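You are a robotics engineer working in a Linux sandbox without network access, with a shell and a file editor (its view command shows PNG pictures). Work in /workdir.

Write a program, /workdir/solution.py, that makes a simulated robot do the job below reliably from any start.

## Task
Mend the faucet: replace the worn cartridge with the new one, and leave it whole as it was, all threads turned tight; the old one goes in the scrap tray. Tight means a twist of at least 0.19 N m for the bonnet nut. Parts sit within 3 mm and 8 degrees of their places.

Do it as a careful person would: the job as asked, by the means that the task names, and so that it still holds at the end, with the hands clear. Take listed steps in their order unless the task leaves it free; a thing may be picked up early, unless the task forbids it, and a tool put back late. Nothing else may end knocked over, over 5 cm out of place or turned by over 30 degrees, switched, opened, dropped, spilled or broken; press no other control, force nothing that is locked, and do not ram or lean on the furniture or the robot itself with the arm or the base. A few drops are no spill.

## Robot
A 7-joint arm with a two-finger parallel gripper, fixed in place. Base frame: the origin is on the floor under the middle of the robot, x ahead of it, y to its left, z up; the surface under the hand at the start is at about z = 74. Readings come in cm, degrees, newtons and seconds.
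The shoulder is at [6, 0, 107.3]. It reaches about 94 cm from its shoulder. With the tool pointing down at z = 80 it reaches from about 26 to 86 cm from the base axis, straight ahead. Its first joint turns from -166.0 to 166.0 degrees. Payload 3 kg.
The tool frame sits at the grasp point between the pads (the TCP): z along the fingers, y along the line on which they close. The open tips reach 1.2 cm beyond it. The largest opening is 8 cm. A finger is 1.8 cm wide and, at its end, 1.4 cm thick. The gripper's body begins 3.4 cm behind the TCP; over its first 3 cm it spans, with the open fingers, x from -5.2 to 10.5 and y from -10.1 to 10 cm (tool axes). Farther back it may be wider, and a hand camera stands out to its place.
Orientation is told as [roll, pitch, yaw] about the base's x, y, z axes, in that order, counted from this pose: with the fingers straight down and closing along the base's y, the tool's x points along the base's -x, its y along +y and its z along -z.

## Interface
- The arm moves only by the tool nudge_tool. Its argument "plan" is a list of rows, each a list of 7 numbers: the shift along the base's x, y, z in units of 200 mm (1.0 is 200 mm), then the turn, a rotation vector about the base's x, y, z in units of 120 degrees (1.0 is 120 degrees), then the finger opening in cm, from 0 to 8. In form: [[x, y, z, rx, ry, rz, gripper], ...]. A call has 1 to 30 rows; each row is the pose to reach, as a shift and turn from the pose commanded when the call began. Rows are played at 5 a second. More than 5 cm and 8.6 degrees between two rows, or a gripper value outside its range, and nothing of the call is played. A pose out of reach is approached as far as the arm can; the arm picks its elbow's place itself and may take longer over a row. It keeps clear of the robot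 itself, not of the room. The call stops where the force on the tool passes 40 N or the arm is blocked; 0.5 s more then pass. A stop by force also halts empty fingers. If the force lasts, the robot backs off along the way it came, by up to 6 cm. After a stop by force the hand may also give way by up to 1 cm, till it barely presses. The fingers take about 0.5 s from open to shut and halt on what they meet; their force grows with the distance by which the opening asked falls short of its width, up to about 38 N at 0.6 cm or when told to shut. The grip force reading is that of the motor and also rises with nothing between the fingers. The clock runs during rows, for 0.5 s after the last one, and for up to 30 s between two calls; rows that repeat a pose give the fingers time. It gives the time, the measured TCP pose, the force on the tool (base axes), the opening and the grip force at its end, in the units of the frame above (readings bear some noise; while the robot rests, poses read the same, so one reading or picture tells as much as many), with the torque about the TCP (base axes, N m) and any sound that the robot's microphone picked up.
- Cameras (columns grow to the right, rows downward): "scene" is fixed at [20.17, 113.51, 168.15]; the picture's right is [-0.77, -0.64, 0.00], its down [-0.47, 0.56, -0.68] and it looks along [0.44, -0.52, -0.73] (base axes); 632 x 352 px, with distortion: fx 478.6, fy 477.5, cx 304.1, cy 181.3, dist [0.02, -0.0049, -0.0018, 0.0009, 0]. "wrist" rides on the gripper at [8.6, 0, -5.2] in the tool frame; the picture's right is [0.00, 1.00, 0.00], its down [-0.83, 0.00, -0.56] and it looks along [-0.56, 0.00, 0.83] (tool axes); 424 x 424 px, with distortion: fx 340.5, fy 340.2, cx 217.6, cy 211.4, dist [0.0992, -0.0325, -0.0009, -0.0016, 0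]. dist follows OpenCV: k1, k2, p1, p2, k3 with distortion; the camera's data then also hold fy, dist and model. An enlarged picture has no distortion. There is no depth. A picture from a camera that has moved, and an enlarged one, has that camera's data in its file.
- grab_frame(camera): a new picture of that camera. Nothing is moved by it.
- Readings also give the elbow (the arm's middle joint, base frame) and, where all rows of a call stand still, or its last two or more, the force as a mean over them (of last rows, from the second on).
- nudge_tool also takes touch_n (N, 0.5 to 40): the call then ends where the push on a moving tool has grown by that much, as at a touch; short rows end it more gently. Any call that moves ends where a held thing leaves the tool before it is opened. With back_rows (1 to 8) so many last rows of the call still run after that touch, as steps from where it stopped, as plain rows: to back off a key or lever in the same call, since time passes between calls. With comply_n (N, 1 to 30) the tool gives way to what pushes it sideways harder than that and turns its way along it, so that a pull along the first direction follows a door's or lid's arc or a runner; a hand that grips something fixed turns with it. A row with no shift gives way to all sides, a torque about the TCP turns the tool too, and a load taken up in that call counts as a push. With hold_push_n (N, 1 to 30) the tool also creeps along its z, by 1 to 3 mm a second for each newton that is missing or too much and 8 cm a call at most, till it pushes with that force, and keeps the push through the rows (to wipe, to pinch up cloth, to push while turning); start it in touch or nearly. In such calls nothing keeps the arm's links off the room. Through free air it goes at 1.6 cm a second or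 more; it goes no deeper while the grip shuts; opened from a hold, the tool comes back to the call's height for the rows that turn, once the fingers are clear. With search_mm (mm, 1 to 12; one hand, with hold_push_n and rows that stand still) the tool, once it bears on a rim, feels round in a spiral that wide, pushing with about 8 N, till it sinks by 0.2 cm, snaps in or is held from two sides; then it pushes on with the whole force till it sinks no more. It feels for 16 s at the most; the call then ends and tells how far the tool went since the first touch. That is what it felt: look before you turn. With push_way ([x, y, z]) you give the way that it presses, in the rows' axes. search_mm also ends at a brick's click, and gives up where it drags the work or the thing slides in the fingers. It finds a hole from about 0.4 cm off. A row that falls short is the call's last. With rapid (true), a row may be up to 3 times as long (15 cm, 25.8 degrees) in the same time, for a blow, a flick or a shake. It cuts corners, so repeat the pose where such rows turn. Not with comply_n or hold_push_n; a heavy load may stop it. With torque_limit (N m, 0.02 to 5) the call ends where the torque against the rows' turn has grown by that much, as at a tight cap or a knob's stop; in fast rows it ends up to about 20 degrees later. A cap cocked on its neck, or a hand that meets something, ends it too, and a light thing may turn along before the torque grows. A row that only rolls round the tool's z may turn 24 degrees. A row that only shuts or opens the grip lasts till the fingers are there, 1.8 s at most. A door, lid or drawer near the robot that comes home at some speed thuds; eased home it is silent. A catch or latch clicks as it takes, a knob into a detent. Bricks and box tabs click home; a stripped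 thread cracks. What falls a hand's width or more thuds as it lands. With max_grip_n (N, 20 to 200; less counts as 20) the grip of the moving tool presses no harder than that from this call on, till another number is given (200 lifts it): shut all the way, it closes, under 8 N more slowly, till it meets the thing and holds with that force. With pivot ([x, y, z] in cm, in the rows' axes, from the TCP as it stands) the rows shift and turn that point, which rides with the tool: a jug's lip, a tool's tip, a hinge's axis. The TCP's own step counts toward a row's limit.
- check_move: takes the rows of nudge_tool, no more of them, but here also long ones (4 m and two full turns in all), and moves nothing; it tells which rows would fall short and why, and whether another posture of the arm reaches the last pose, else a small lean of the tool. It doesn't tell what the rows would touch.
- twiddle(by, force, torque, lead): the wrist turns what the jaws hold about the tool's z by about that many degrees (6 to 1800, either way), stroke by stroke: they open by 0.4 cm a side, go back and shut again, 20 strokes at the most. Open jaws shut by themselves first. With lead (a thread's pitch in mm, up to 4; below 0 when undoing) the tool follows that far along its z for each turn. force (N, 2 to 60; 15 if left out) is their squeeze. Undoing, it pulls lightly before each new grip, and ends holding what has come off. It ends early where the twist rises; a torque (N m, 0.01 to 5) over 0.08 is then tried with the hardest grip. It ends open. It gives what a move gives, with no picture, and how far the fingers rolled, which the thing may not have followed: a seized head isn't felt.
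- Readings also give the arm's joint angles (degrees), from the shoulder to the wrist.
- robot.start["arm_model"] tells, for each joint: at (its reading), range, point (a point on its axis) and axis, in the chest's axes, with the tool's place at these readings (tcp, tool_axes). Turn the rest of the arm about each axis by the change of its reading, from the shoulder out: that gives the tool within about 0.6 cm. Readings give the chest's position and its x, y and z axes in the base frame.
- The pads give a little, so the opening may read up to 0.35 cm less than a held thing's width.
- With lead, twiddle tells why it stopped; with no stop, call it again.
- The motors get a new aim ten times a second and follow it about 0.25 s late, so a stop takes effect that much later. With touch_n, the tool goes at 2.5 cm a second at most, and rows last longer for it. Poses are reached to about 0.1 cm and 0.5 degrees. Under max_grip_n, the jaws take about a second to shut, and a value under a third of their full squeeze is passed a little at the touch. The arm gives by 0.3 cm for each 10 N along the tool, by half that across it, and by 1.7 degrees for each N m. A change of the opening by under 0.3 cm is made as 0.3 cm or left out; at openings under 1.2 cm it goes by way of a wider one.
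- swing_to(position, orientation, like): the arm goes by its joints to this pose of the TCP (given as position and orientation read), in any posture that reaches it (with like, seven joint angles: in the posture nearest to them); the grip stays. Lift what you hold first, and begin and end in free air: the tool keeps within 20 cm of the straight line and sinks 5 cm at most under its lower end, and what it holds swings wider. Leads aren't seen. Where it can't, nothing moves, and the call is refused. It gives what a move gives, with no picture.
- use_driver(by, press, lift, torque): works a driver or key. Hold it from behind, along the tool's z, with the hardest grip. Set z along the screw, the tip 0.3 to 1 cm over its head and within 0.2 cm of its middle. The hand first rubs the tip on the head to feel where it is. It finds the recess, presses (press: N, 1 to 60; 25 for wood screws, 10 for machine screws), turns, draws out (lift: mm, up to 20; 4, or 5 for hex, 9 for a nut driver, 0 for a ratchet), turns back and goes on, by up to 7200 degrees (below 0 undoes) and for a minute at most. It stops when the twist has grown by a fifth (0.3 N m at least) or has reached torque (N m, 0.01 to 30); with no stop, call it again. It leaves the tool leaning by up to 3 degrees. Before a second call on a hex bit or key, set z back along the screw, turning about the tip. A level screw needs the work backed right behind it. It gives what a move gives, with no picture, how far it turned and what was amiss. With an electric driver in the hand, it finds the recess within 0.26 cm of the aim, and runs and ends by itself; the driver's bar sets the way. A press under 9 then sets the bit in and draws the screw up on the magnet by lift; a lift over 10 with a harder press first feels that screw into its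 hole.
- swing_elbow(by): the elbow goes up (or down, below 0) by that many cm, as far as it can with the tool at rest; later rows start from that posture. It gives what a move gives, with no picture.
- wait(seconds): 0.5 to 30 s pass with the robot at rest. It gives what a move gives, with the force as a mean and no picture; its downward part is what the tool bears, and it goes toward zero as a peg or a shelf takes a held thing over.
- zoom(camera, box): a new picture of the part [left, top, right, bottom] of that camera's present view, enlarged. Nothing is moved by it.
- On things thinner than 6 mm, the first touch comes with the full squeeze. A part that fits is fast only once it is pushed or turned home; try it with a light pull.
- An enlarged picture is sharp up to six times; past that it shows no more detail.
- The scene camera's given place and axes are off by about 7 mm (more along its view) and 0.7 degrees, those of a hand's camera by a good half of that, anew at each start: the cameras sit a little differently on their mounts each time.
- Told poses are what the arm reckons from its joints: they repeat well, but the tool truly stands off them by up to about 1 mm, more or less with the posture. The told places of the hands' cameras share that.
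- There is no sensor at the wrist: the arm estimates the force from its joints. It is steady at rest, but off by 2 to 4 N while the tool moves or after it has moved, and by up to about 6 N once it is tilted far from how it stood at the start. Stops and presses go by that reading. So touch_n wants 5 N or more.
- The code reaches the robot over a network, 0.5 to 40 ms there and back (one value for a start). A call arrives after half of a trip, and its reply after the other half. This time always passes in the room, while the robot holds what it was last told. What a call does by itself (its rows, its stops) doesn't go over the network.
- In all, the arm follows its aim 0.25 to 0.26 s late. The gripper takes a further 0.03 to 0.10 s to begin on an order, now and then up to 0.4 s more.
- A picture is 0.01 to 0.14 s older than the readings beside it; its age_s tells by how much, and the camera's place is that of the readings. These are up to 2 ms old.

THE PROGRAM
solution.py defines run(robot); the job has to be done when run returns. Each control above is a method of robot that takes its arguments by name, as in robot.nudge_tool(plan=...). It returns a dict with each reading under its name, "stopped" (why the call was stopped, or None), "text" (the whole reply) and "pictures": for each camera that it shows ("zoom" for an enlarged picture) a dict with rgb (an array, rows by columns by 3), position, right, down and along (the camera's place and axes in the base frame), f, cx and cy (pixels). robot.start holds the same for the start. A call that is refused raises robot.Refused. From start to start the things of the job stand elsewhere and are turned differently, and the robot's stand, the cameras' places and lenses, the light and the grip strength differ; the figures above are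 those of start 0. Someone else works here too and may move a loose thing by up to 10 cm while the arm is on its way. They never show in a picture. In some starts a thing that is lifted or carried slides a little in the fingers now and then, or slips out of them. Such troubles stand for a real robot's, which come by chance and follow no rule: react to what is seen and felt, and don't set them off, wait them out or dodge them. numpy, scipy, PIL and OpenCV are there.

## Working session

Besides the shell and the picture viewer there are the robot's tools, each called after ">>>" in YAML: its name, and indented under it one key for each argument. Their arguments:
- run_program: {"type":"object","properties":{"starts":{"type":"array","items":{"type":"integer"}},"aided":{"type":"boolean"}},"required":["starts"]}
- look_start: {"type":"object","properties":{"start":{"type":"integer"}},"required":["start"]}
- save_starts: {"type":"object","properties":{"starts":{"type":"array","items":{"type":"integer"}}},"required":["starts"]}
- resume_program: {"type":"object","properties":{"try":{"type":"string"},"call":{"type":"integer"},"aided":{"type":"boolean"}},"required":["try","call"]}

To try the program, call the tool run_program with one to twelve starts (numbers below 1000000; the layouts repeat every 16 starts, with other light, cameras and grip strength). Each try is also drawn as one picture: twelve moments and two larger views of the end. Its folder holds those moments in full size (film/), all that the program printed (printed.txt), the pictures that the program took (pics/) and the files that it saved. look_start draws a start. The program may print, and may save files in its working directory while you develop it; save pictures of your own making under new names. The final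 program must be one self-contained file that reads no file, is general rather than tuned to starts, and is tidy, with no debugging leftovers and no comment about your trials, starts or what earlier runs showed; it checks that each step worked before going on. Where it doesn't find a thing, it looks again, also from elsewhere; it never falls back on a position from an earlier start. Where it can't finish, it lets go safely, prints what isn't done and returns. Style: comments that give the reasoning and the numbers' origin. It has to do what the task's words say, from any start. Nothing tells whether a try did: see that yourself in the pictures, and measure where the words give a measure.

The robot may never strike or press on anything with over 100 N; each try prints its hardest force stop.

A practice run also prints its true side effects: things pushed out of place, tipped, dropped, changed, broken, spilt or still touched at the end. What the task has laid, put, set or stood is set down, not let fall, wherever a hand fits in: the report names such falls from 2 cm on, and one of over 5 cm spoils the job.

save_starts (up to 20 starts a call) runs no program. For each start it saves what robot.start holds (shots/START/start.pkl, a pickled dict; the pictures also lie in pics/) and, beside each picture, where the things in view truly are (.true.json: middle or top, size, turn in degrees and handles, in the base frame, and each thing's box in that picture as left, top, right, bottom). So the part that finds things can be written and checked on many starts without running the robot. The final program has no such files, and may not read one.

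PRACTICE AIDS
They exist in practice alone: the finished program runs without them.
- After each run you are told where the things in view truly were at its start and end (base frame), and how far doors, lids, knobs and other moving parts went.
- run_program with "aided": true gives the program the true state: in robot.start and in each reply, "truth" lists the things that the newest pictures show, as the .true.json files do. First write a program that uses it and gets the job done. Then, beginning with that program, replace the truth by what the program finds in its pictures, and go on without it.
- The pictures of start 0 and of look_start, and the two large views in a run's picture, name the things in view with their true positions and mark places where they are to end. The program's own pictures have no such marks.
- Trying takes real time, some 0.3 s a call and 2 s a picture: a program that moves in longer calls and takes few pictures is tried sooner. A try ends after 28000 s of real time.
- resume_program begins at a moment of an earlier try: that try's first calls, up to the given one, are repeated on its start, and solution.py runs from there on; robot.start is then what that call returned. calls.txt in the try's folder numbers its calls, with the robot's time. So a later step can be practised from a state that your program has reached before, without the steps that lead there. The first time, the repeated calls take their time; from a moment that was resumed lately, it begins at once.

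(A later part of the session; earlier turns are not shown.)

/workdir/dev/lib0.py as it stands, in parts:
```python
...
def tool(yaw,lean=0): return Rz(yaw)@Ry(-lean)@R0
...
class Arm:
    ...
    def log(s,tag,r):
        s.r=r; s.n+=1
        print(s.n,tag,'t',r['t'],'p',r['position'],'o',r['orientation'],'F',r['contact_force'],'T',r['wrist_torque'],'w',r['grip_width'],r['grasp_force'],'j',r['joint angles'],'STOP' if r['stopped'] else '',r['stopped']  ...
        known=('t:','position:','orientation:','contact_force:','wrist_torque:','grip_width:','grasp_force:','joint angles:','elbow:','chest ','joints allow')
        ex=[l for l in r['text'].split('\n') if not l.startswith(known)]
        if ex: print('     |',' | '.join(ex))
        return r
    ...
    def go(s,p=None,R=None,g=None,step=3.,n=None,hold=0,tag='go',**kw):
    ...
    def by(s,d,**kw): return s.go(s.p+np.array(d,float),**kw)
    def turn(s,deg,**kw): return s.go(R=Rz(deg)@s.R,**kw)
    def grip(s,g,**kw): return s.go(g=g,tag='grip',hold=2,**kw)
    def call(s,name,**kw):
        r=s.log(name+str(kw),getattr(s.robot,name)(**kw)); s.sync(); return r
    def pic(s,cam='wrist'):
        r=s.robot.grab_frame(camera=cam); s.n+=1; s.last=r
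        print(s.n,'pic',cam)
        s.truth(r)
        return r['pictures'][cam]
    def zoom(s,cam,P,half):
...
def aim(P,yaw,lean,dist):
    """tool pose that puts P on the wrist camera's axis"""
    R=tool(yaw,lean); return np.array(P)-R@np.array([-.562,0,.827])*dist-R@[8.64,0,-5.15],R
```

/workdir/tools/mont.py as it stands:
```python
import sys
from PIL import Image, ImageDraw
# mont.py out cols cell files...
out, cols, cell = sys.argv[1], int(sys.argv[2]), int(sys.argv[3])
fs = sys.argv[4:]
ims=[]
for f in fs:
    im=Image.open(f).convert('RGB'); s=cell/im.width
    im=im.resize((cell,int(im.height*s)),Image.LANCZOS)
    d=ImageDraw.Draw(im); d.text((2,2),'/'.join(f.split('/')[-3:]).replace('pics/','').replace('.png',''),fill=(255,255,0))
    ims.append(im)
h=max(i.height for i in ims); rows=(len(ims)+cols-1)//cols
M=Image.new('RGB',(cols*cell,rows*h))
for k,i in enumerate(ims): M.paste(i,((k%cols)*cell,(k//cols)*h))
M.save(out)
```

View /workdir/tmp/m.png

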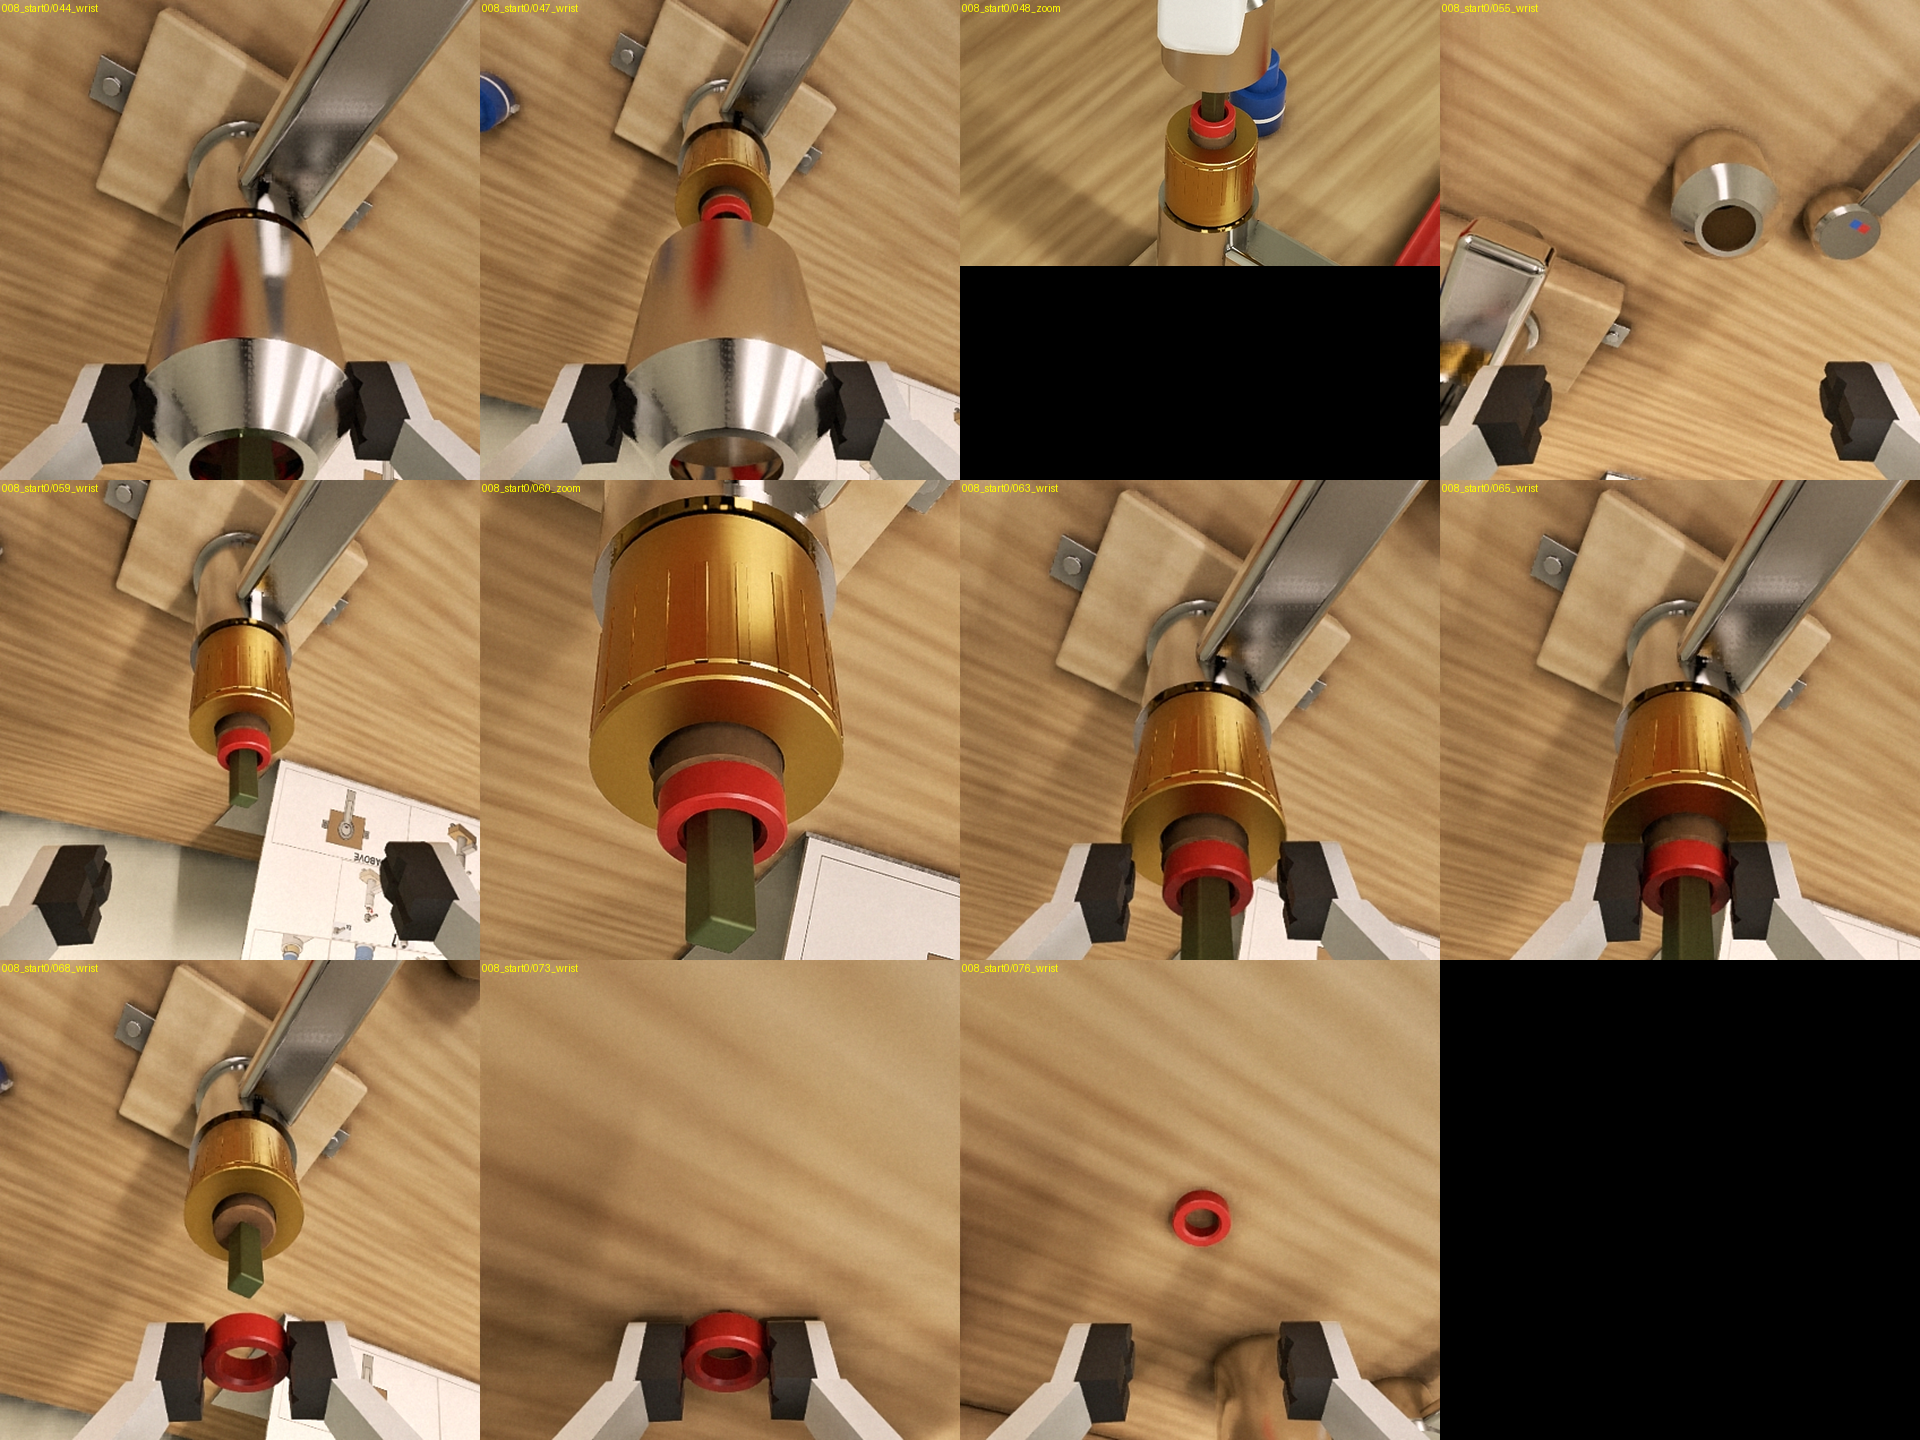

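```bash
cd /workdir; tail -1 runs/008_start0/calls.txt; sed -i "s/'joints allow')/'joints allow','stops so far','stopped in row')/" dev/lib0.py; cat > dev/e1.py <<'E'
def run(robot):
    a=Arm(robot,4)
    F=np.array([65,50,0.])
    a.go([42,50,100],tool(30),g=6.5,max_grip_n=200)
    a.go(F+[0,0,100],tool(-30))
    a.go(F+[0,0,90.65])
    a.grip(0)
    a.pic()
    for i in range(3):
        a.turn(8,hold=2)
    a.pic()
    a.turn(90,hold=2)
    a.pic()
    a.turn(90,hold=2)
    a.pic()
    a.grip(6.5)
    a.pic()
    a.turn(-130)
    a.call('twiddle',by=-360,lead=-1.5)
    a.pic()
E
cat dev/lib0.py dev/e1.py > solution.py
```

```text
63 63.8 s grab_frame
```

>>> resume_program:
  try: "008_start0"
  call: 63
  aided: true

```text
start 0: the program ran to its end; ended at 113 s after 18 calls; force stops 1, the hardest at 45 N; side effects: none; picture: runs/009_start0/film.png
truly, at the start (base frame, cm): new cartridge middle [73.1, 33.8, 78.1], turned 94.0 degrees; faucet handle middle [61.4, 50.0, 93.2], turned -90.0 degrees; trim dome middle [65.0, 50.0, 88.7], turned -90.0 degrees; scrap tray top [53.7, 34.6, 74.4], turned 100.0 degrees; scrap tray middle [53.7, 34.6, 75.5], turned 100.0 degrees
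truly, at the end (base frame, cm): new cartridge middle [73.1, 33.8, 78.1], turned 94.0 degrees; limit ring middle [42.1, 50.0, 74.4], turned -108.0 degrees; faucet handle middle [44.5, 66.0, 75.3], turned -90.0 degrees; bonnet nut middle [65.0, 50.0, 88.2], turned 114.0 degrees; trim dome middle [49.4, 58.1, 77.2], turned -87.0 degrees; worn cartridge middle [65.0, 50.0, 89.8], turned -92.0 degrees; scrap tray top [53.7, 34.6, 74.4], turned 100.0 degrees; scrap tray middle [53.7, 34.6, 75.5], turned 100.0 degrees
', 'centre': [53.7, 34.6, 75.5], 'size': [13.0, 11.0, 3.0], 'yaw': 100.0, 'tilt': 0, 'foot_top_z': [74.0, 77.0]}
6 go t 72.0 p [65.04, 49.97, 90.67] o [0.0, 0.1, -22.7] F [-0.6, -0.9, 0.5] T [0.05, -0.08, -0.37] w 4.71 37.5 j [40.9, 52.8, -1.2, 61.7, 1.1, 65.4, 62.5]   []
     | mean force: [-0.75, -0.61, 0.54]
7 go t 73.1 p [65.04, 49.97, 90.67] o [0.0, 0.0, -14.3] F [-0.3, -0.3, -0.4] T [0.05, -0.01, -0.27] w 4.71 38.1 j [40.1, 52.8, 0.2, 61.7, -0.1, 65.5, 54.6]   []
     | mean force: [-0.1, -0.18, -0.34]
8 go t 74.2 p [65.03, 49.96, 90.68] o [0.0, 0.1, -6.1] F [-1.1, 0.4, 0.5] T [-0.06, -0.09, -0.17] w 4.71 37.8 j [39.3, 52.8, 1.5, 61.7, -1.3, 65.5, 46.9]   []
     | mean force: [-1.02, 0.29, 0.53]
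9 pic wrist
       {'name': 'bonnet nut', 'centre': [65.0, 50.0, 88.0], 'size': [4.8, 4.8, 4.7], 'yaw': -66.0, 'tilt': 0, 'foot_top_z': [85.6, 90.3]}
10 go t 77.6 p [65.05, 49.93, 90.71] o [0.0, 0.1, 83.8] F [0.9, -2.1, 1.2] T [-0.08, -0.09, -0.1] w 4.71 38.4 j [30.9, 54.0, 15.8, 61.3, -14.0, 66.5, -37.9]   []
     | mean force: [1.03, -1.9, 1.03]
11 pic wrist
       {'name': 'bonnet nut', 'centre': [65.0, 50.0, 88.0], 'size': [4.8, 4.8, 4.7], 'yaw': 24.0, 'tilt': 0, 'foot_top_z': [85.7, 90.4]}
12 go t 81.0 p [65.06, 49.94, 90.72] o [0.1, 0.1, 174.2] F [1.0, -3.1, 1.0] T [0.08, -0.06, -0.17] w 4.71 38.7 j [23.5, 56.7, 29.0, 60.6, -26.0, 68.5, -123.5]   []
     | mean force: [1.0, -3.17, 0.97]
13 pic wrist
       {'name': 'bonnet nut', 'centre': [65.0, 50.0, 88.1], 'size': [4.8, 4.8, 4.7], 'yaw': 114.0, 'tilt': 0, 'foot_top_z': [85.7, 90.4]}
14 grip t 82.4 p [65.0, 50.03, 90.67] o [0.1, 0.0, 174.0] F [-0.6, -0.3, 1.1] T [0.07, -0.03, 0.02] w 6.51 0.1 j [23.6, 56.7, 29.0, 60.6, -25.9, 68.5, -123.3]   []
     | mean force: [-0.33, -0.92, 0.85]
15 pic wrist
16 go t 86.3 p [65.02, 50.04, 90.74] o [0.1, -0.3, 43.5] F [-0.1, 0.2, -0.3] T [-0.01, 0.02, -0.24] w 6.51 0.2 j [34.9, 53.0, 8.9, 61.9, -7.7, 65.3, 0.0]   []
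17 twiddle{'by': -360, 'lead': -1.5} t 112.5 p [64.98, 49.9, 90.84] o [0.2, 0.3, -136.0] F [0.7, 0.5, 0.6] T [0.02, 0.06, -0.15] w 7.11 0.0 j [20.5, 57.7, 34.5, 61.3, -31.1, 69.0, -171.4]   []
     | mean force: [0.56, 0.43, 0.72] | fingers rolled: -360.0 | strokes: 3
18 pic wrist
       {'name': 'limit ring', 'centre': [42.1, 50.0, 74.4], 'size': [2.3, 2.3, 0.8], 'yaw': -108.0, 'tilt': 0, 'foot_top_z': [74.0, 74.8]}
       {'name': 'bonnet nut', 'centre': [65.0, 50.0, 88.2], 'size': [4.8, 4.8, 4.7], 'yaw': 114.0, 'tilt': 0, 'foot_top_z': [85.9, 90.6]}
```

```bash
cd /workdir; tail -1 runs/009_start0/calls.txt; cat > dev/e1.py <<'E'
def run(robot):
    a=Arm(robot,7.1)
    F=np.array([65,50,0.])
    for i in range(6):
        r=a.call('twiddle',by=-360,lead=-1.5)
        a.pic()
        if r['grip_width']<5 or r['stopped']: break
E
cat dev/lib0.py dev/e1.py > solution.py
```

```text
81 112.5 s grab_frame
```

>>> resume_program:
  try: "009_start0"
  call: 81
  aided: true

```text
start 0: the program ran to its end; ended at 212 s after 6 calls; force stops 0; side effects: faucet nut is still touched; picture: runs/010_start0/film.png
truly, at the start (base frame, cm): new cartridge middle [73.1, 33.8, 78.1], turned 94.0 degrees; faucet handle middle [61.4, 50.0, 93.2], turned -90.0 degrees; trim dome middle [65.0, 50.0, 88.7], turned -90.0 degrees; scrap tray top [53.7, 34.6, 74.4], turned 100.0 degrees; scrap tray middle [53.7, 34.6, 75.5], turned 100.0 degrees
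truly, at the end (base frame, cm): new cartridge middle [73.1, 33.8, 78.1], turned 94.0 degrees; limit ring middle [42.1, 50.0, 74.4], turned -108.0 degrees; faucet handle middle [44.5, 66.0, 75.3], turned -90.0 degrees; bonnet nut middle [65.0, 50.0, 88.9], turned -82.0 degrees; trim dome middle [49.4, 58.1, 77.2], turned -87.0 degrees; worn cartridge middle [65.0, 50.0, 89.8], turned -91.0 degrees; scrap tray top [53.7, 34.6, 74.4], turned 100.0 degrees; scrap tray middle [53.7, 34.6, 75.5], turned 100.0 degrees
1 twiddle{'by': -360, 'lead': -1.5} t 147.8 p [65.06, 49.98, 90.94] o [-0.1, 0.1, -135.9] F [-0.8, 0.4, -0.7] T [0.03, -0.02, -0.18] w 7.11 0.0 j [20.9, 57.8, 33.9, 60.5, -30.1, 69.5, -172.0]   []
     | mean force: [-0.98, 0.46, -0.78] | fingers rolled: -360.0 | strokes: 3
2 pic wrist
       {'name': 'new cartridge', 'centre': [73.1, 33.8, 78.1], 'size': [4.0, 3.5, 8.2], 'yaw': 94.0, 'tilt': 0, 'foot_top_z': [74.0, 82.2]}
       {'name': 'limit ring', 'centre': [42.1, 50.0, 74.4], 'size': [2.3, 2.3, 0.8], 'yaw': -108.0, 'tilt': 0, 'foot_top_z': [74.0, 74.8]}
       {'name': 'faucet handle', 'centre': [44.5, 66.0, 75.3], 'size': [4.0, 11.2, 2.7], 'yaw': -90.0, 'tilt': 0, 'foot_top_z': [74.0, 76.7]}
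       {'name': 'bonnet nut', 'centre': [65.0, 50.0, 88.4], 'size': [4.8, 4.8, 4.7], 'yaw': 114.0, 'tilt': 0, 'foot_top_z': [86.0, 90.7]}
       {'name': 'trim dome', 'centre': [49.4, 58.1, 77.2], 'size': [5.5, 5.5, 6.4], 'yaw': -87.0, 'tilt': 0, 'foot_top_z': [74.0, 80.3]}
       {'name': 'worn cartridge', 'centre': [65.0, 50.0, 89.8], 'size': [4.0, 3.5, 8.2], 'yaw': -92.0, 'tilt': 0, 'foot_top_z': [85.7, 93.9]}
       {'name': 'scrap tray', 'top': [53.7, 34.6, 74.4], 'size': [12.2, 10.2], 'yaw': 100.0}
       {'name': 'scrap tray', 'centre': [53.7, 34.6, 75.5], 'size': [13.0, 11.0, 3.0], 'yaw': 100.0, 'tilt': 0, 'foot_top_z': [74.0, 77.0]}
3 twiddle{'by': -360, 'lead': -1.5} t 193.4 p [65.08, 49.94, 91.08] o [0.1, 0.1, -137.0] F [0.0, 0.8, 0.5] T [0.06, -0.05, 0.01] w 7.1 0.1 j [21.3, 57.5, 33.2, 60.5, -29.6, 69.4, -171.1]   []
     | mean force: [-0.13, 0.84, 0.52] | fingers rolled: -360.0 | strokes: 5
4 pic wrist
       {'name': 'bonnet nut', 'centre': [65.0, 50.0, 88.4], 'size': [4.8, 4.8, 4.7], 'yaw': 79.0, 'tilt': 0, 'foot_top_z': [86.1, 90.8]}
5 twiddle{'by': -360, 'lead': -1.5} t 211.8 p [64.99, 49.96, 91.61] o [0.0, 0.2, -117.1] F [-0.5, 0.3, -0.5] T [0.03, -0.03, -0.21] w 4.71 18.3 j [19.9, 57.8, 36.0, 60.5, -31.9, 70.4, -190.2] STOP it has come off its thread and is still held []
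     | fingers rolled: -200.0 | strokes: 2 | stopped: it has come off its thread and is still held
6 pic wrist
       {'name': 'bonnet nut', 'centre': [65.0, 50.0, 88.9], 'size': [4.8, 4.8, 4.7], 'yaw': -82.0, 'tilt': 1, 'foot_top_z': [86.5, 91.3]}
       {'name': 'worn cartridge', 'centre': [65.0, 50.0, 89.8], 'size': [4.0, 3.5, 8.2], 'yaw': -91.0, 'tilt': 0, 'foot_top_z': [85.7, 93.9]}
```

```bash
cd /workdir; tail -1 runs/010_start0/calls.txt; cat > dev/e1.py <<'E'
def run(robot):
    a=Arm(robot,0)
    F=np.array([65,50,0.])
    a.go(F+[0,0,100.5],step=1)
    a.pic()
    a.go([45,50,102],tool(150))
    a.go([32,50,102],tool(60))
    a.go([32,50,81],tool(60))
    a.by([0,0,-3],touch_n=5,step=.3)
    a.grip(7)
    a.by([0,0,8]); a.pic()
    a.by([0,0,14])
    a.go(*aim([65,50,90],30,15,17))
    a.pic(); a.zoom('wrist',[65,50,89.5],4.5); a.zoom('scene',[65,50,89.5],4.5)
    a.go(F+[0,0,97],tool(30),g=5.5)
    a.go(F+[0,0,90.6])
    a.pic()
    a.grip(0,max_grip_n=20)
    a.pic()
    a.by([0,0,6],step=1)
    a.pic()
E
cat dev/lib0.py dev/e1.py > solution.py
```

```text
87 211.8 s grab_frame
```

>>> resume_program:
  try: "010_start0"
  call: 87
  aided: true

```text
start 0: the program ran to its end; ended at 237 s after 21 calls; force stops 0; side effects: faucet pressure is still touched; picture: runs/011_start0/film.png
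truly, at the start (base frame, cm): new cartridge middle [73.1, 33.8, 78.1], turned 94.0 degrees; faucet handle middle [61.4, 50.0, 93.2], turned -90.0 degrees; trim dome middle [65.0, 50.0, 88.7], turned -90.0 degrees; scrap tray top [53.7, 34.6, 74.4], turned 100.0 degrees; scrap tray middle [53.7, 34.6, 75.5], turned 100.0 degrees
truly, at the end (base frame, cm): new cartridge middle [73.1, 33.8, 78.1], turned 94.0 degrees; pressure ring middle [65.0, 49.9, 95.5], turned -90.0 degrees; limit ring middle [42.1, 50.0, 74.4], turned -108.0 degrees; faucet handle middle [44.5, 66.0, 75.3], turned -90.0 degrees; bonnet nut middle [31.9, 50.1, 76.4], turned 96.0 degrees; trim dome middle [49.4, 58.1, 77.2], turned -87.0 degrees; worn cartridge middle [65.0, 50.0, 89.8], turned -91.0 degrees; scrap tray top [53.7, 34.6, 74.4], turned 100.0 degrees; scrap tray middle [53.7, 34.6, 75.5], turned 100.0 degrees
4.69 37.1 j [22.7, 20.1, 32.8, 102.8, -12.5, 60.6, -90.6]   []
4 go t 220.1 p [31.96, 50.0, 101.98] o [-0.1, -0.1, 60.5] F [0.5, 1.0, -1.6] T [0.1, -0.05, -0.08] w 4.69 37.5 j [34.0, 6.4, 29.2, 119.4, -3.9, 54.9, 4.8]   []
5 go t 222.0 p [31.95, 50.0, 81.03] o [0.0, -0.2, 60.1] F [-0.4, 0.5, -1.7] T [-0.01, -0.04, -0.04] w 4.69 37.2 j [40.3, 29.6, 21.0, 123.4, -20.7, 30.1, 16.8]   []
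6 go t 224.3 p [31.92, 50.04, 79.08] o [0.0, -0.1, 60.1] F [-0.6, 1.1, 0.5] T [-0.03, -0.03, -0.05] w 4.69 36.7 j [41.5, 32.3, 19.5, 122.5, -22.2, 28.4, 17.8] STOP stopped in row 9: the force on the tool changed by as much as was asked; the commanded pose now lies on the row's line, as far along as the tool got []
7 grip t 225.6 p [32.04, 49.99, 79.06] o [0.0, -0.1, 60.1] F [0.2, -0.5, 1.5] T [0.07, 0.07, 0.0] w 6.98 0.0 j [41.4, 32.3, 19.5, 122.6, -22.2, 28.3, 17.7]   []
     | mean force: [0.12, -0.25, 1.19]
8 go t 226.8 p [31.98, 49.97, 87.05] o [0.0, -0.1, 60.0] F [-0.8, 0.2, -1.0] T [-0.04, -0.09, -0.1] w 6.98 0.1 j [37.2, 21.9, 25.0, 124.4, -15.4, 36.5, 13.1]   []
9 pic wrist
       {'name': 'bonnet nut', 'centre': [31.9, 50.1, 76.4], 'size': [4.8, 4.8, 4.7], 'yaw': 96.0, 'tilt': 0, 'foot_top_z': [74.0, 78.7]}
10 go t 228.3 p [31.99, 49.96, 101.08] o [0.0, -0.1, 60.0] F [0.5, -0.4, -0.4] T [0.03, -0.1, -0.29] w 6.98 0.0 j [33.5, 7.1, 29.7, 120.0, -4.4, 53.7, 5.6]   []
11 go t 231.1 p [62.35, 48.43, 98.35] o [0.1, -14.6, 29.9] F [0.5, -0.1, 0.5] T [0.03, 0.16, -0.1] w 6.98 0.0 j [29.2, 32.9, 14.4, 89.9, -14.7, 44.4, 19.8]   []
12 pic wrist
13 zoom wrist [129, 115, 306, 292]
14 zoom scene [277, 138, 385, 198]
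15 go t 232.1 p [65.06, 49.98, 97.01] o [-0.1, -0.1, 29.9] F [0.3, 0.9, -0.5] T [-0.11, -0.11, -0.14] w 5.49 0.0 j [32.1, 50.7, 14.5, 57.5, -11.7, 73.0, 14.9]   []
16 go t 233.3 p [65.07, 49.92, 90.58] o [-0.2, -0.1, 29.9] F [-0.5, -0.8, -0.5] T [0.05, 0.01, -0.05] w 5.49 0.0 j [32.0, 53.7, 13.7, 61.6, -12.3, 65.9, 15.4]   []
17 pic wrist
18 grip t 235.2 p [65.07, 49.9, 90.54] o [-0.2, -0.1, 29.9] F [-0.7, -1.0, -0.8] T [0.08, -0.02, -0.02] w 3.61 18.6 j [32.0, 53.7, 13.8, 61.7, -12.3, 65.8, 15.4]   []
     | mean force: [-0.62, -0.94, -0.67]
19 pic wrist
20 go t 237.0 p [65.02, 49.92, 96.59] o [-0.2, -0.1, 29.9] F [-1.3, 0.0, -2.1] T [0.1, -0.05, -0.24] w 3.61 18.1 j [32.2, 50.5, 14.1, 58.4, -11.6, 72.3, 14.9]   []
21 pic wrist
       {'name': 'pressure ring', 'centre': [65.0, 49.9, 95.5], 'size': [3.7, 3.7, 0.8], 'yaw': -90.0, 'tilt': 0, 'foot_top_z': [95.1, 95.9]}
```

```bash
cd /workdir; python3 tools/mont.py tmp/m.png 4 480 $(ls runs/011_start0/pics/*.png | tail -8); tail -1 runs/011_start0/calls.txt; cat > dev/e1.py <<'E'
def run(robot):
    a=Arm(robot,0)
    F=np.array([65,50,0.])
    a.go([40,42,98],tool(40))
    a.go([36,40,77],tool(40))
    a.by([0,0,-3],touch_n=5,step=.3)
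    a.grip(5.5)
    a.by([0,0,6]); a.pic()
    a.by([0,0,17])
    a.go(*aim([65,50,88],60,20,17))
    a.pic(); a.zoom('wrist',[65,50,88],4.5); a.zoom('scene',[65,50,89.5],4.5)
    a.go(F+[0,0,97],tool(0),g=4.5)
    a.go(F+[0,0,90.7])
    a.grip(0,max_grip_n=200)
    a.pic()
    for i in range(4): a.by([0,0,.2],hold=2)
    a.by([0,0,5],step=1)
    a.pic(); a.zoom('scene',[65,50,90],5.5)
    a.go([53.7,34.6,100],tool(0))
    a.go([53.7,34.6,81],tool(0))
    a.by([0,0,-3],touch_n=5,step=.3)
    a.grip(4.5)
    a.by([0,0,6]); a.pic()
    a.by([0,0,14])
    a.go(*aim([65,50,86.5],0,-15,15))
    a.pic(); a.zoom('wrist',[65,50,86.5],3.5)
    a.go(*aim([65,50,86.5],80,10,15))
    a.pic(); a.zoom('wrist',[65,50,86.5],3.5); a.zoom('scene',[65,50,87],4)
E
cat dev/lib0.py dev/e1.py > solution.py
```

```text
108 237.0 s grab_frame
```

View /workdir/tmp/m.png

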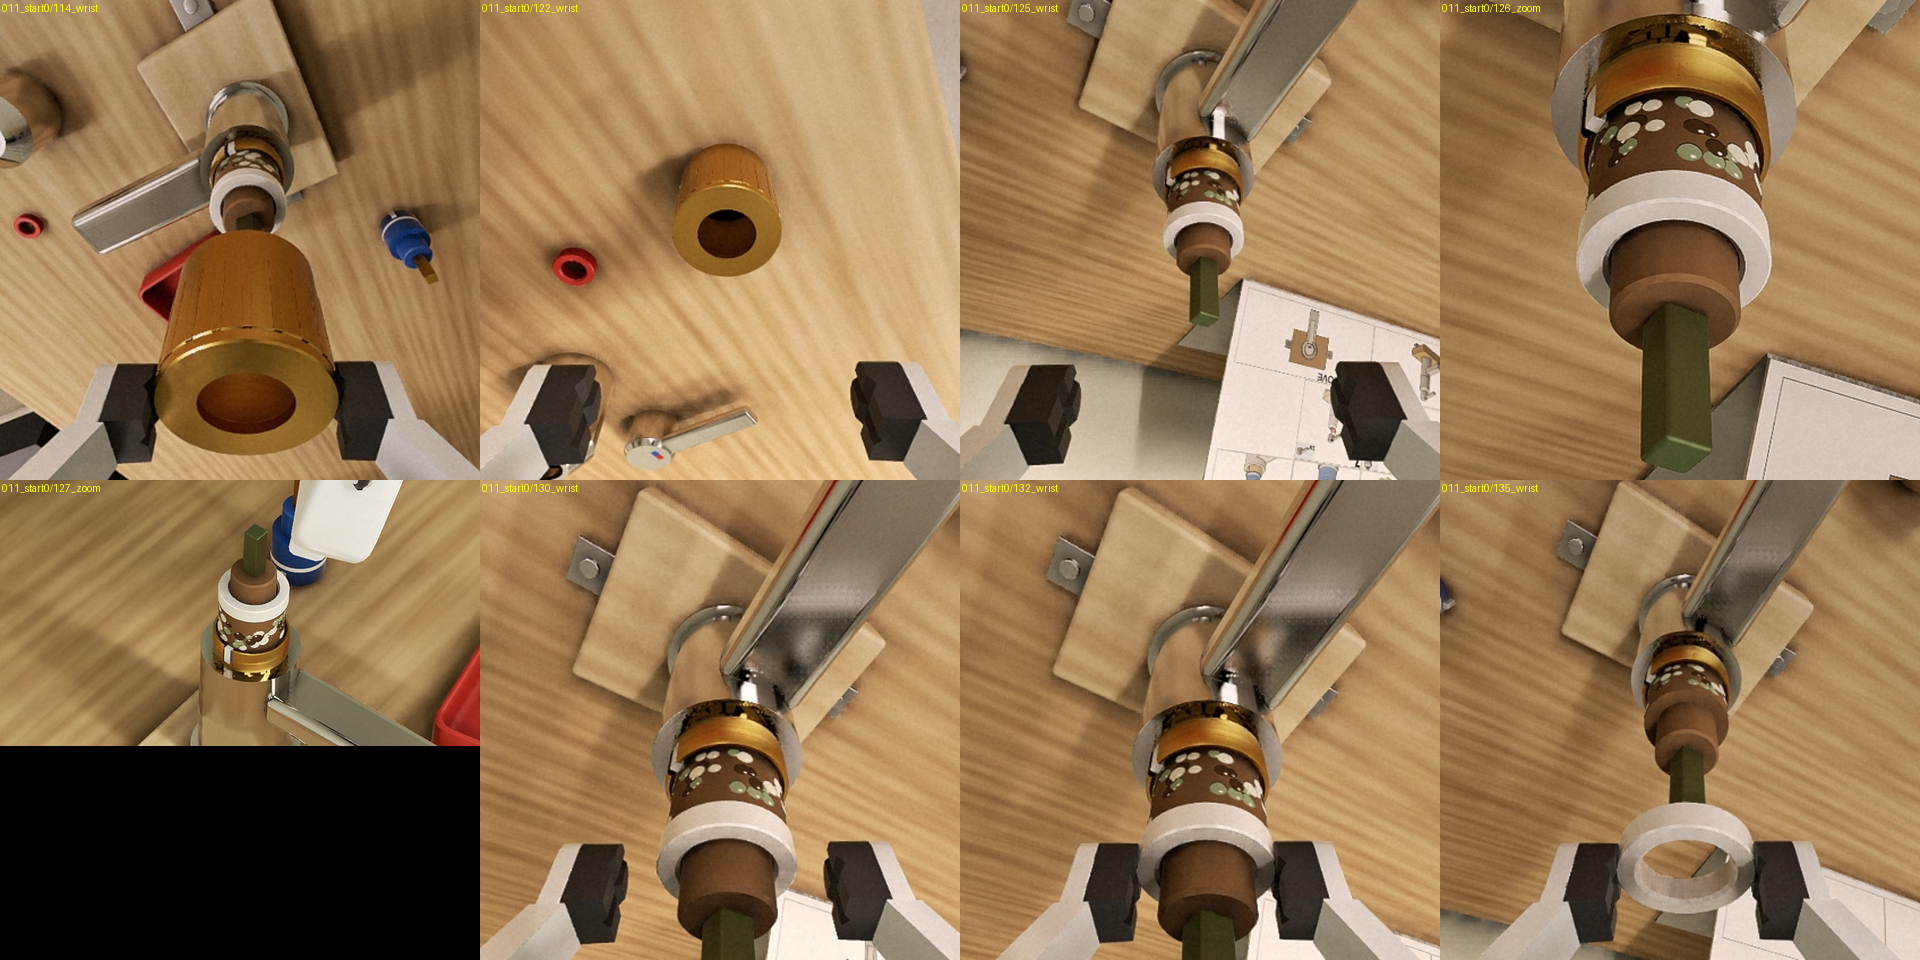

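>>> resume_program:
  try: "011_start0"
  call: 108
  aided: true

```text
start 0: the program ran to its end; ended at 276 s after 36 calls; force stops 0; side effects: none; picture: runs/012_start0/film.png
truly, at the start (base frame, cm): new cartridge middle [73.1, 33.8, 78.1], turned 94.0 degrees; faucet handle middle [61.4, 50.0, 93.2], turned -90.0 degrees; trim dome middle [65.0, 50.0, 88.7], turned -90.0 degrees; scrap tray top [53.7, 34.6, 74.4], turned 100.0 degrees; scrap tray middle [53.7, 34.6, 75.5], turned 100.0 degrees
truly, at the end (base frame, cm): new cartridge middle [73.1, 33.8, 78.1], turned 94.0 degrees; pressure ring middle [36.0, 40.1, 74.4], turned -79.0 degrees; limit ring middle [42.1, 50.0, 74.4], turned -108.0 degrees; faucet handle middle [44.5, 66.0, 75.3], turned -90.0 degrees; bonnet nut middle [31.9, 50.1, 76.4], turned 96.0 degrees; trim dome middle [49.4, 58.1, 77.2], turned -87.0 degrees; worn cartridge middle [53.8, 34.7, 78.5], turned -91.0 degrees; scrap tray top [53.7, 34.6, 74.4], turned 100.0 degrees; scrap tray middle [53.7, 34.6, 75.5], turned 100.0 degrees
6 j [37.3, 52.6, 4.9, 61.3, -4.0, 66.4, 41.8]   []
     | mean force: [-0.47, -0.83, -0.85]
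19 go t 259.4 p [64.99, 49.97, 91.54] o [0.1, 0.3, 0.0] F [0.3, -0.3, -0.8] T [-0.02, 0.02, -0.09] w 2.3 37.8 j [37.3, 52.5, 5.0, 61.2, -4.0, 66.7, 41.8]   []
     | mean force: [0.01, 0.04, -0.81]
20 go t 260.9 p [64.98, 49.98, 96.5] o [0.1, 0.3, 0.1] F [1.3, 0.3, -1.3] T [-0.05, 0.17, -0.14] w 2.3 37.6 j [37.3, 50.1, 5.1, 58.0, -3.8, 72.2, 41.7]   []
21 pic wrist
       {'name': 'worn cartridge', 'centre': [65.1, 50.0, 95.6], 'size': [4.0, 3.5, 8.2], 'yaw': -91.0, 'tilt': 0, 'foot_top_z': [91.5, 99.7]}
22 zoom scene [277, 137, 385, 197]
23 go t 263.1 p [53.71, 34.53, 100.01] o [0.1, 0.3, 0.0] F [0.2, 0.0, 0.0] T [0.15, 0.05, -0.09] w 2.3 38.4 j [30.7, 11.3, 5.3, 114.8, -0.9, 54.2, 36.5]   []
24 go t 265.0 p [53.7, 34.61, 81.0] o [0.1, 0.3, 0.0] F [0.6, 0.3, 1.2] T [0.03, 0.1, -0.06] w 2.3 37.7 j [31.6, 30.8, 4.3, 118.0, -3.7, 31.5, 38.4]   []
25 go t 267.1 p [53.77, 34.63, 79.44] o [0.1, 0.3, 0.0] F [-0.3, -0.2, 0.9] T [-0.01, -0.1, -0.05] w 2.3 38.4 j [31.7, 32.9, 4.0, 117.5, -3.9, 30.0, 38.4] STOP stopped in row 8: the force on the tool changed by as much as was asked; the commanded pose now lies on the row's line, as far along as the tool got []
26 grip t 268.4 p [53.72, 34.59, 79.42] o [0.1, 0.3, 0.0] F [1.8, 0.0, 0.2] T [-0.02, 0.18, -0.21] w 4.5 0.1 j [31.7, 32.8, 4.0, 117.6, -3.9, 29.9, 38.4]   []
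     | mean force: [1.22, 0.23, 0.34]
27 go t 269.4 p [53.67, 34.61, 85.34] o [0.1, 0.3, 0.0] F [0.2, -0.3, -0.6] T [0.02, 0.07, -0.09] w 4.5 0.1 j [31.1, 25.4, 4.8, 118.7, -3.0, 36.2, 37.9]   []
28 pic wrist
       {'name': 'worn cartridge', 'centre': [53.8, 34.7, 78.5], 'size': [4.0, 3.5, 8.2], 'yaw': -91.0, 'tilt': 0, 'foot_top_z': [74.4, 82.6]}
29 go t 271.0 p [53.65, 34.54, 99.44] o [0.1, 0.3, 0.0] F [-0.6, 1.1, -0.7] T [-0.03, -0.11, -0.16] w 4.5 0.1 j [30.2, 11.7, 5.9, 115.2, -1.2, 53.3, 36.7]   []
30 go t 273.4 p [65.36, 48.13, 94.16] o [0.1, 13.0, 0.2] F [0.1, 0.8, 0.6] T [0.0, 0.03, -0.1] w 4.5 0.1 j [34.7, 67.6, 7.3, 28.7, 1.3, 94.1, 37.9]   []
     | out of reach, approached as far as the arm can: row 8 (row 8: the arm is stretched; short by 2.6 cm and 2.0 degrees)
31 pic wrist
32 zoom wrist [182, 161, 330, 309]
33 go t 276.2 p [63.11, 47.07, 94.44] o [0.0, -12.1, 80.4] F [-1.1, 0.5, 1.4] T [0.0, -0.05, -0.16] w 4.5 0.1 j [20.5, 38.9, 22.1, 86.7, -7.3, 47.8, -38.9]   []
34 pic wrist
35 zoom wrist [119, 155, 260, 296]
36 zoom scene [277, 146, 385, 206]
```

```bash
cd /workdir; python3 tools/mont.py tmp/m.png 4 480 $(ls runs/012_start0/pics/*.png | tail -12); tail -1 runs/012_start0/calls.txt; grep -v "^  " runs/012_start0/printed.txt | head -20 | cut -c1-200
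```

```text
144 276.3 s zoom
1 go t 239.4 p [39.97, 41.98, 97.98] o [0.0, -0.1, 40.0] F [1.1, 0.0, -0.2] T [0.1, 0.12, -0.03] w 3.61 17.9 j [28.3, 5.5, 22.9, 126.6, -2.9, 48.2, 13.0]   []
2 go t 241.5 p [36.04, 40.06, 76.99] o [0.0, -0.1, 40.0] F [-0.2, -0.2, 0.2] T [-0.01, -0.12, -0.05] w 3.61 18.0 j [36.4, 28.0, 13.8, 134.6, -20.1, 19.0, 27.6]   []
3 go t 243.4 p [36.03, 40.05, 75.43] o [0.0, -0.1, 40.0] F [0.1, -0.3, 1.5] T [0.04, 0.08, -0.07] w 3.61 18.6 j [37.6, 30.5, 12.3, 133.8, -21.2, 17.4, 28.6] STOP stopped in row 7: the force on the too
4 grip t 244.8 p [36.02, 40.05, 75.43] o [0.0, 0.0, 40.0] F [0.2, 0.5, 1.1] T [-0.05, 0.06, -0.15] w 5.51 0.1 j [37.6, 30.5, 12.3, 133.8, -21.2, 17.4, 28.5]   []
5 go t 245.7 p [35.99, 39.96, 81.49] o [0.0, -0.1, 40.0] F [1.0, 0.7, -1.1] T [0.09, 0.15, -0.12] w 5.51 0.0 j [33.1, 21.0, 18.0, 136.6, -15.8, 24.0, 24.4]   []
6 pic wrist
7 go t 247.5 p [36.0, 40.07, 98.5] o [0.1, 0.1, 40.1] F [0.0, 0.2, -1.4] T [-0.02, -0.16, -0.17] w 5.51 0.0 j [28.3, -1.6, 24.8, 134.0, 1.1, 47.5, 12.3]   []
8 go t 250.1 p [63.08, 46.62, 96.19] o [0.2, -19.7, 60.0] F [1.0, 0.3, 0.2] T [-0.07, -0.08, -0.09] w 5.51 0.0 j [19.8, 33.2, 21.3, 96.4, -5.9, 34.2, -19.6]   []
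9 pic wrist
10 zoom wrist [127, 120, 307, 299]
11 zoom scene [277, 138, 385, 198]
12 go t 252.3 p [64.99, 50.0, 97.04] o [0.0, 0.3, -0.2] F [-0.5, -0.3, 0.1] T [0.07, -0.15, -0.07] w 4.51 0.0 j [37.3, 50.0, 5.1, 57.5, -3.8, 72.9, 41.9]   []
13 go t 253.4 p [64.96, 49.98, 90.77] o [0.1, 0.3, 0.0] F [0.9, 0.8, -0.9] T [-0.04, -0.02, -0.1] w 4.51 0.0 j [37.3, 53.0, 4.9, 61.5, -4.0, 65.9, 41.9]   []
14 grip t 254.8 p [64.96, 49.97, 90.74] o [0.1, 0.3, 0.0] F [0.2, -0.5, 0.0] T [0.06, -0.09, -0.15] w 2.3 37.9 j [37.3, 53.0, 4.9, 61.5, -4.0, 65.8, 41.9]   []
15 pic wrist
16 go t 256.0 p [64.97, 50.0, 90.9] o [0.1, 0.3, 0.0] F [-0.7, -0.5, -0.4] T [0.11, -0.11, -0.08] w 2.3 38.3 j [37.3, 52.9, 4.9, 61.5, -4.0, 66.0, 41.8]   []
17 go t 257.1 p [64.97, 49.95, 91.08] o [0.1, 0.3, 0.0] F [0.1, 0.0, -2.1] T [-0.01, 0.01, -0.23] w 2.3 38.0 j [37.3, 52.7, 4.9, 61.4, -4.0, 66.2, 41.8]   []
18 go t 258.2 p [64.96, 49.99, 91.26] o [0.1, 0.3, 0.0] F [-0.5, -0.9, -0.9] T [0.08, -0.03, -0.15] w 2.3 37.6 j [37.3, 52.6, 4.9, 61.3, -4.0, 66.4, 41.8]   []
19 go t 259.4 p [64.99, 49.97, 91.54] o [0.1, 0.3, 0.0] F [0.3, -0.3, -0.8] T [-0.02, 0.02, -0.09] w 2.3 37.8 j [37.3, 52.5, 5.0, 61.2, -4.0, 66.7, 41.8]   []
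20 go t 260.9 p [64.98, 49.98, 96.5] o [0.1, 0.3, 0.1] F [1.3, 0.3, -1.3] T [-0.05, 0.17, -0.14] w 2.3 37.6 j [37.3, 50.1, 5.1, 58.0, -3.8, 72.2, 41.7]   []
```

View /workdir/tmp/m.png

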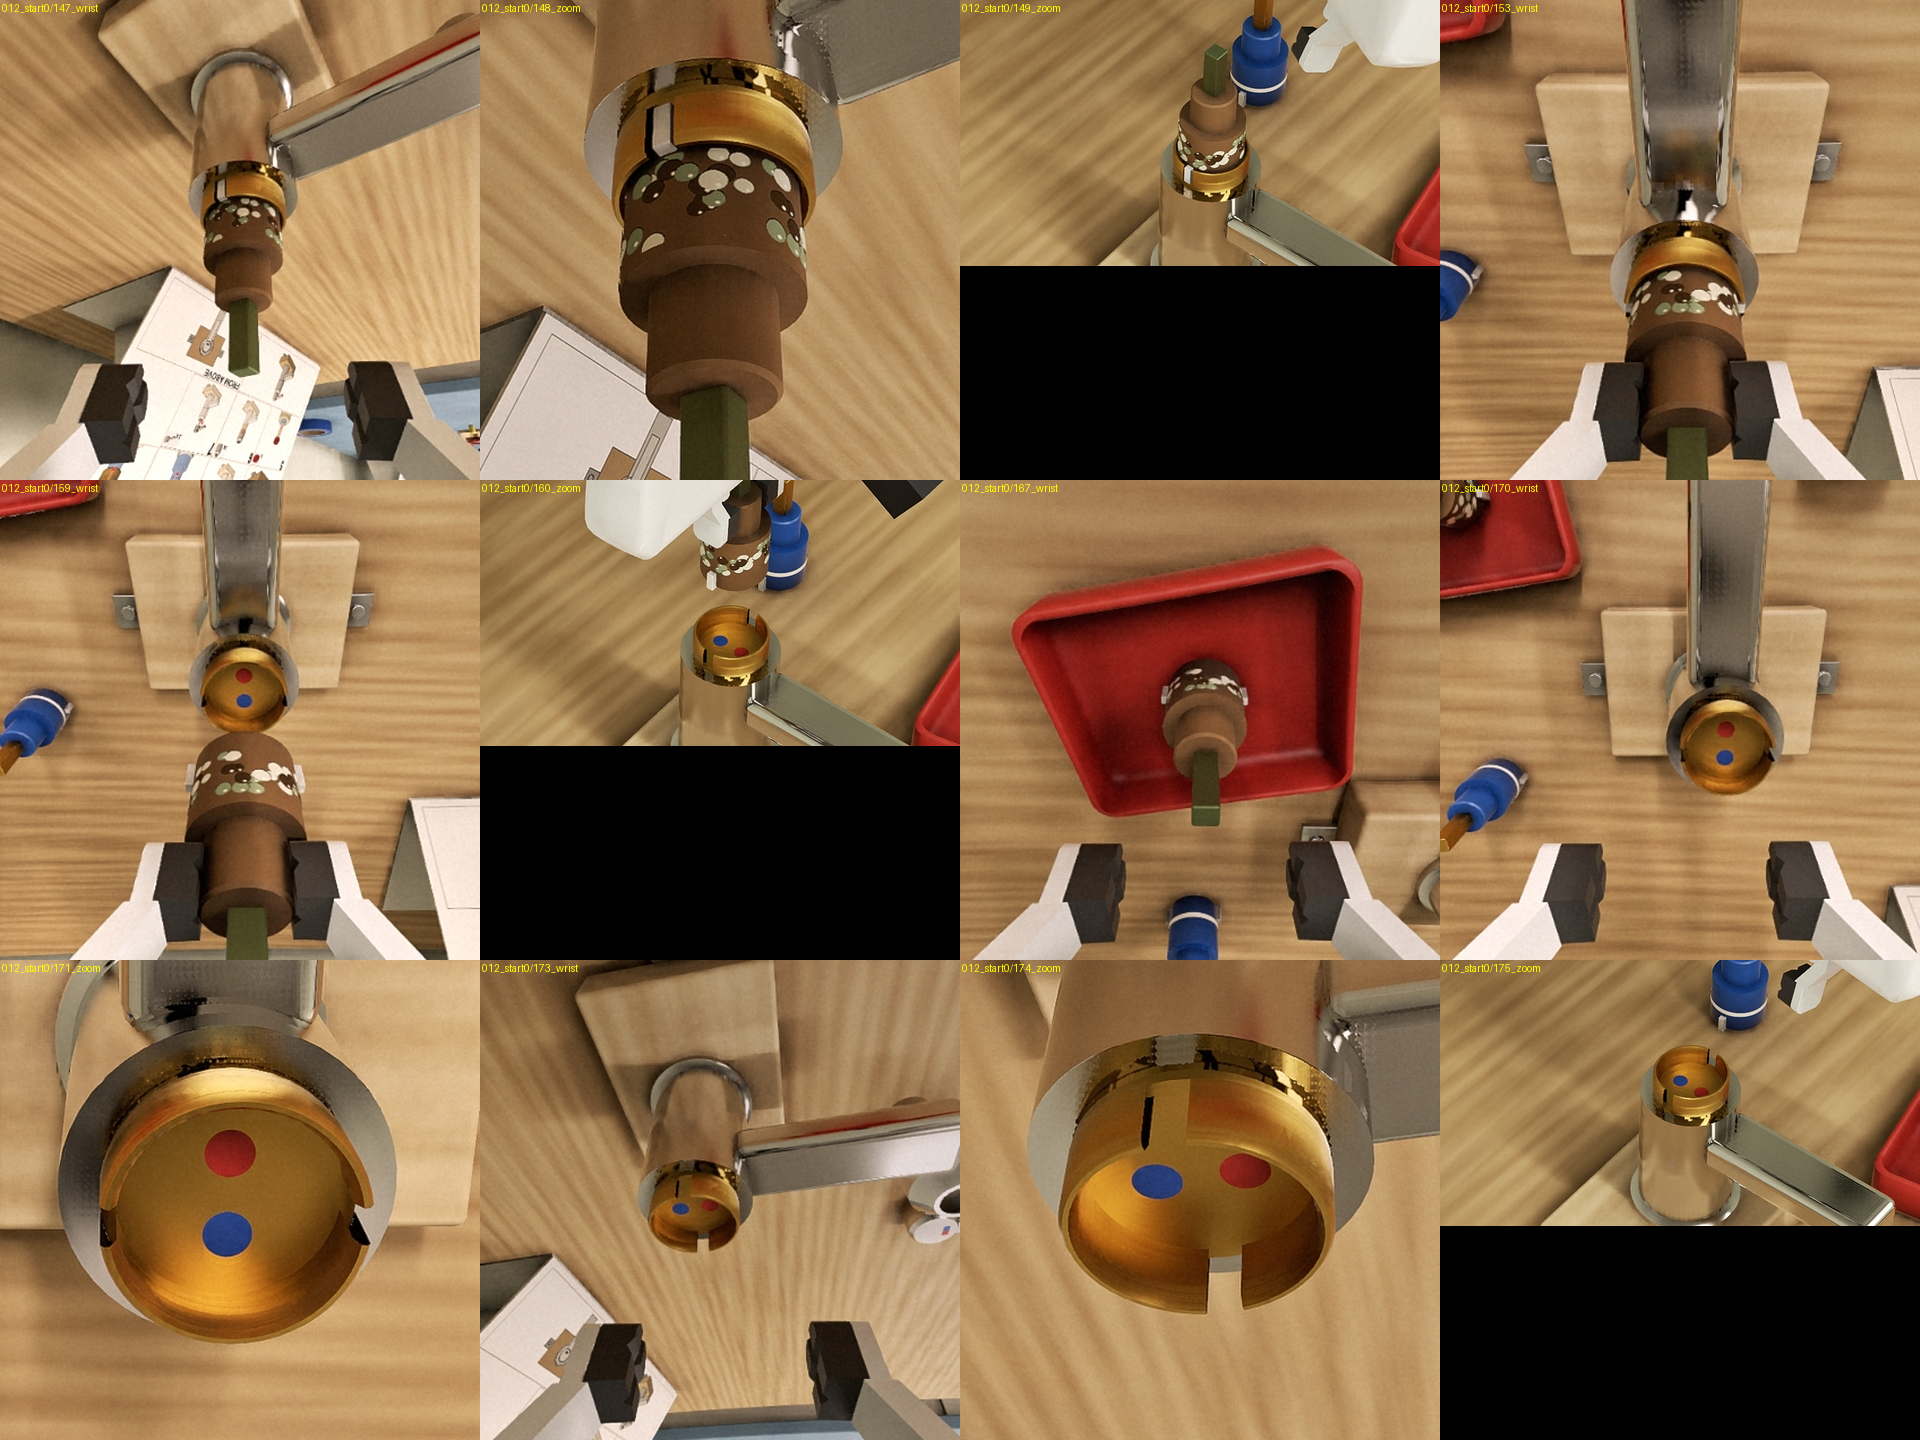

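```bash
cd /workdir; cat > dev/e1.py <<'E'
def run(robot):
    a=Arm(robot,4.5)
    F=np.array([65,50,0.])
    a.by([0,0,7])
    a.go([70,33.8,100],tool(4))
    a.go([73.1,33.8,86],tool(4))
    a.pic()
    a.go([73.1,33.8,79.0],tool(4))
    a.grip(0)
    a.pic()
    a.by([0,0,20])
    a.go([45,45,105],tool(50))
    # point the tool at the scene camera
    c=np.array([20.17,113.51,168.15]); P=np.array([42,52,108.])
    z=(c-P)/np.linalg.norm(c-P); z[2]=0.05; z/=np.linalg.norm(z)
    x=np.array([0,0,1.]); y=np.cross(z,x); y/=np.linalg.norm(y); x=np.cross(y,z)
    R=np.array([-x,-y,z]).T
    a.go(P,R)
    a.zoom('scene',P+z*3,4)
    for k in range(3):
        a.go(P,Rot.from_rotvec(z*np.radians(-90)).as_matrix()@a.R)
        a.zoom('scene',P+z*3,4)
E
cat dev/lib0.py dev/e1.py > solution.py
```

```text
(no output)
```

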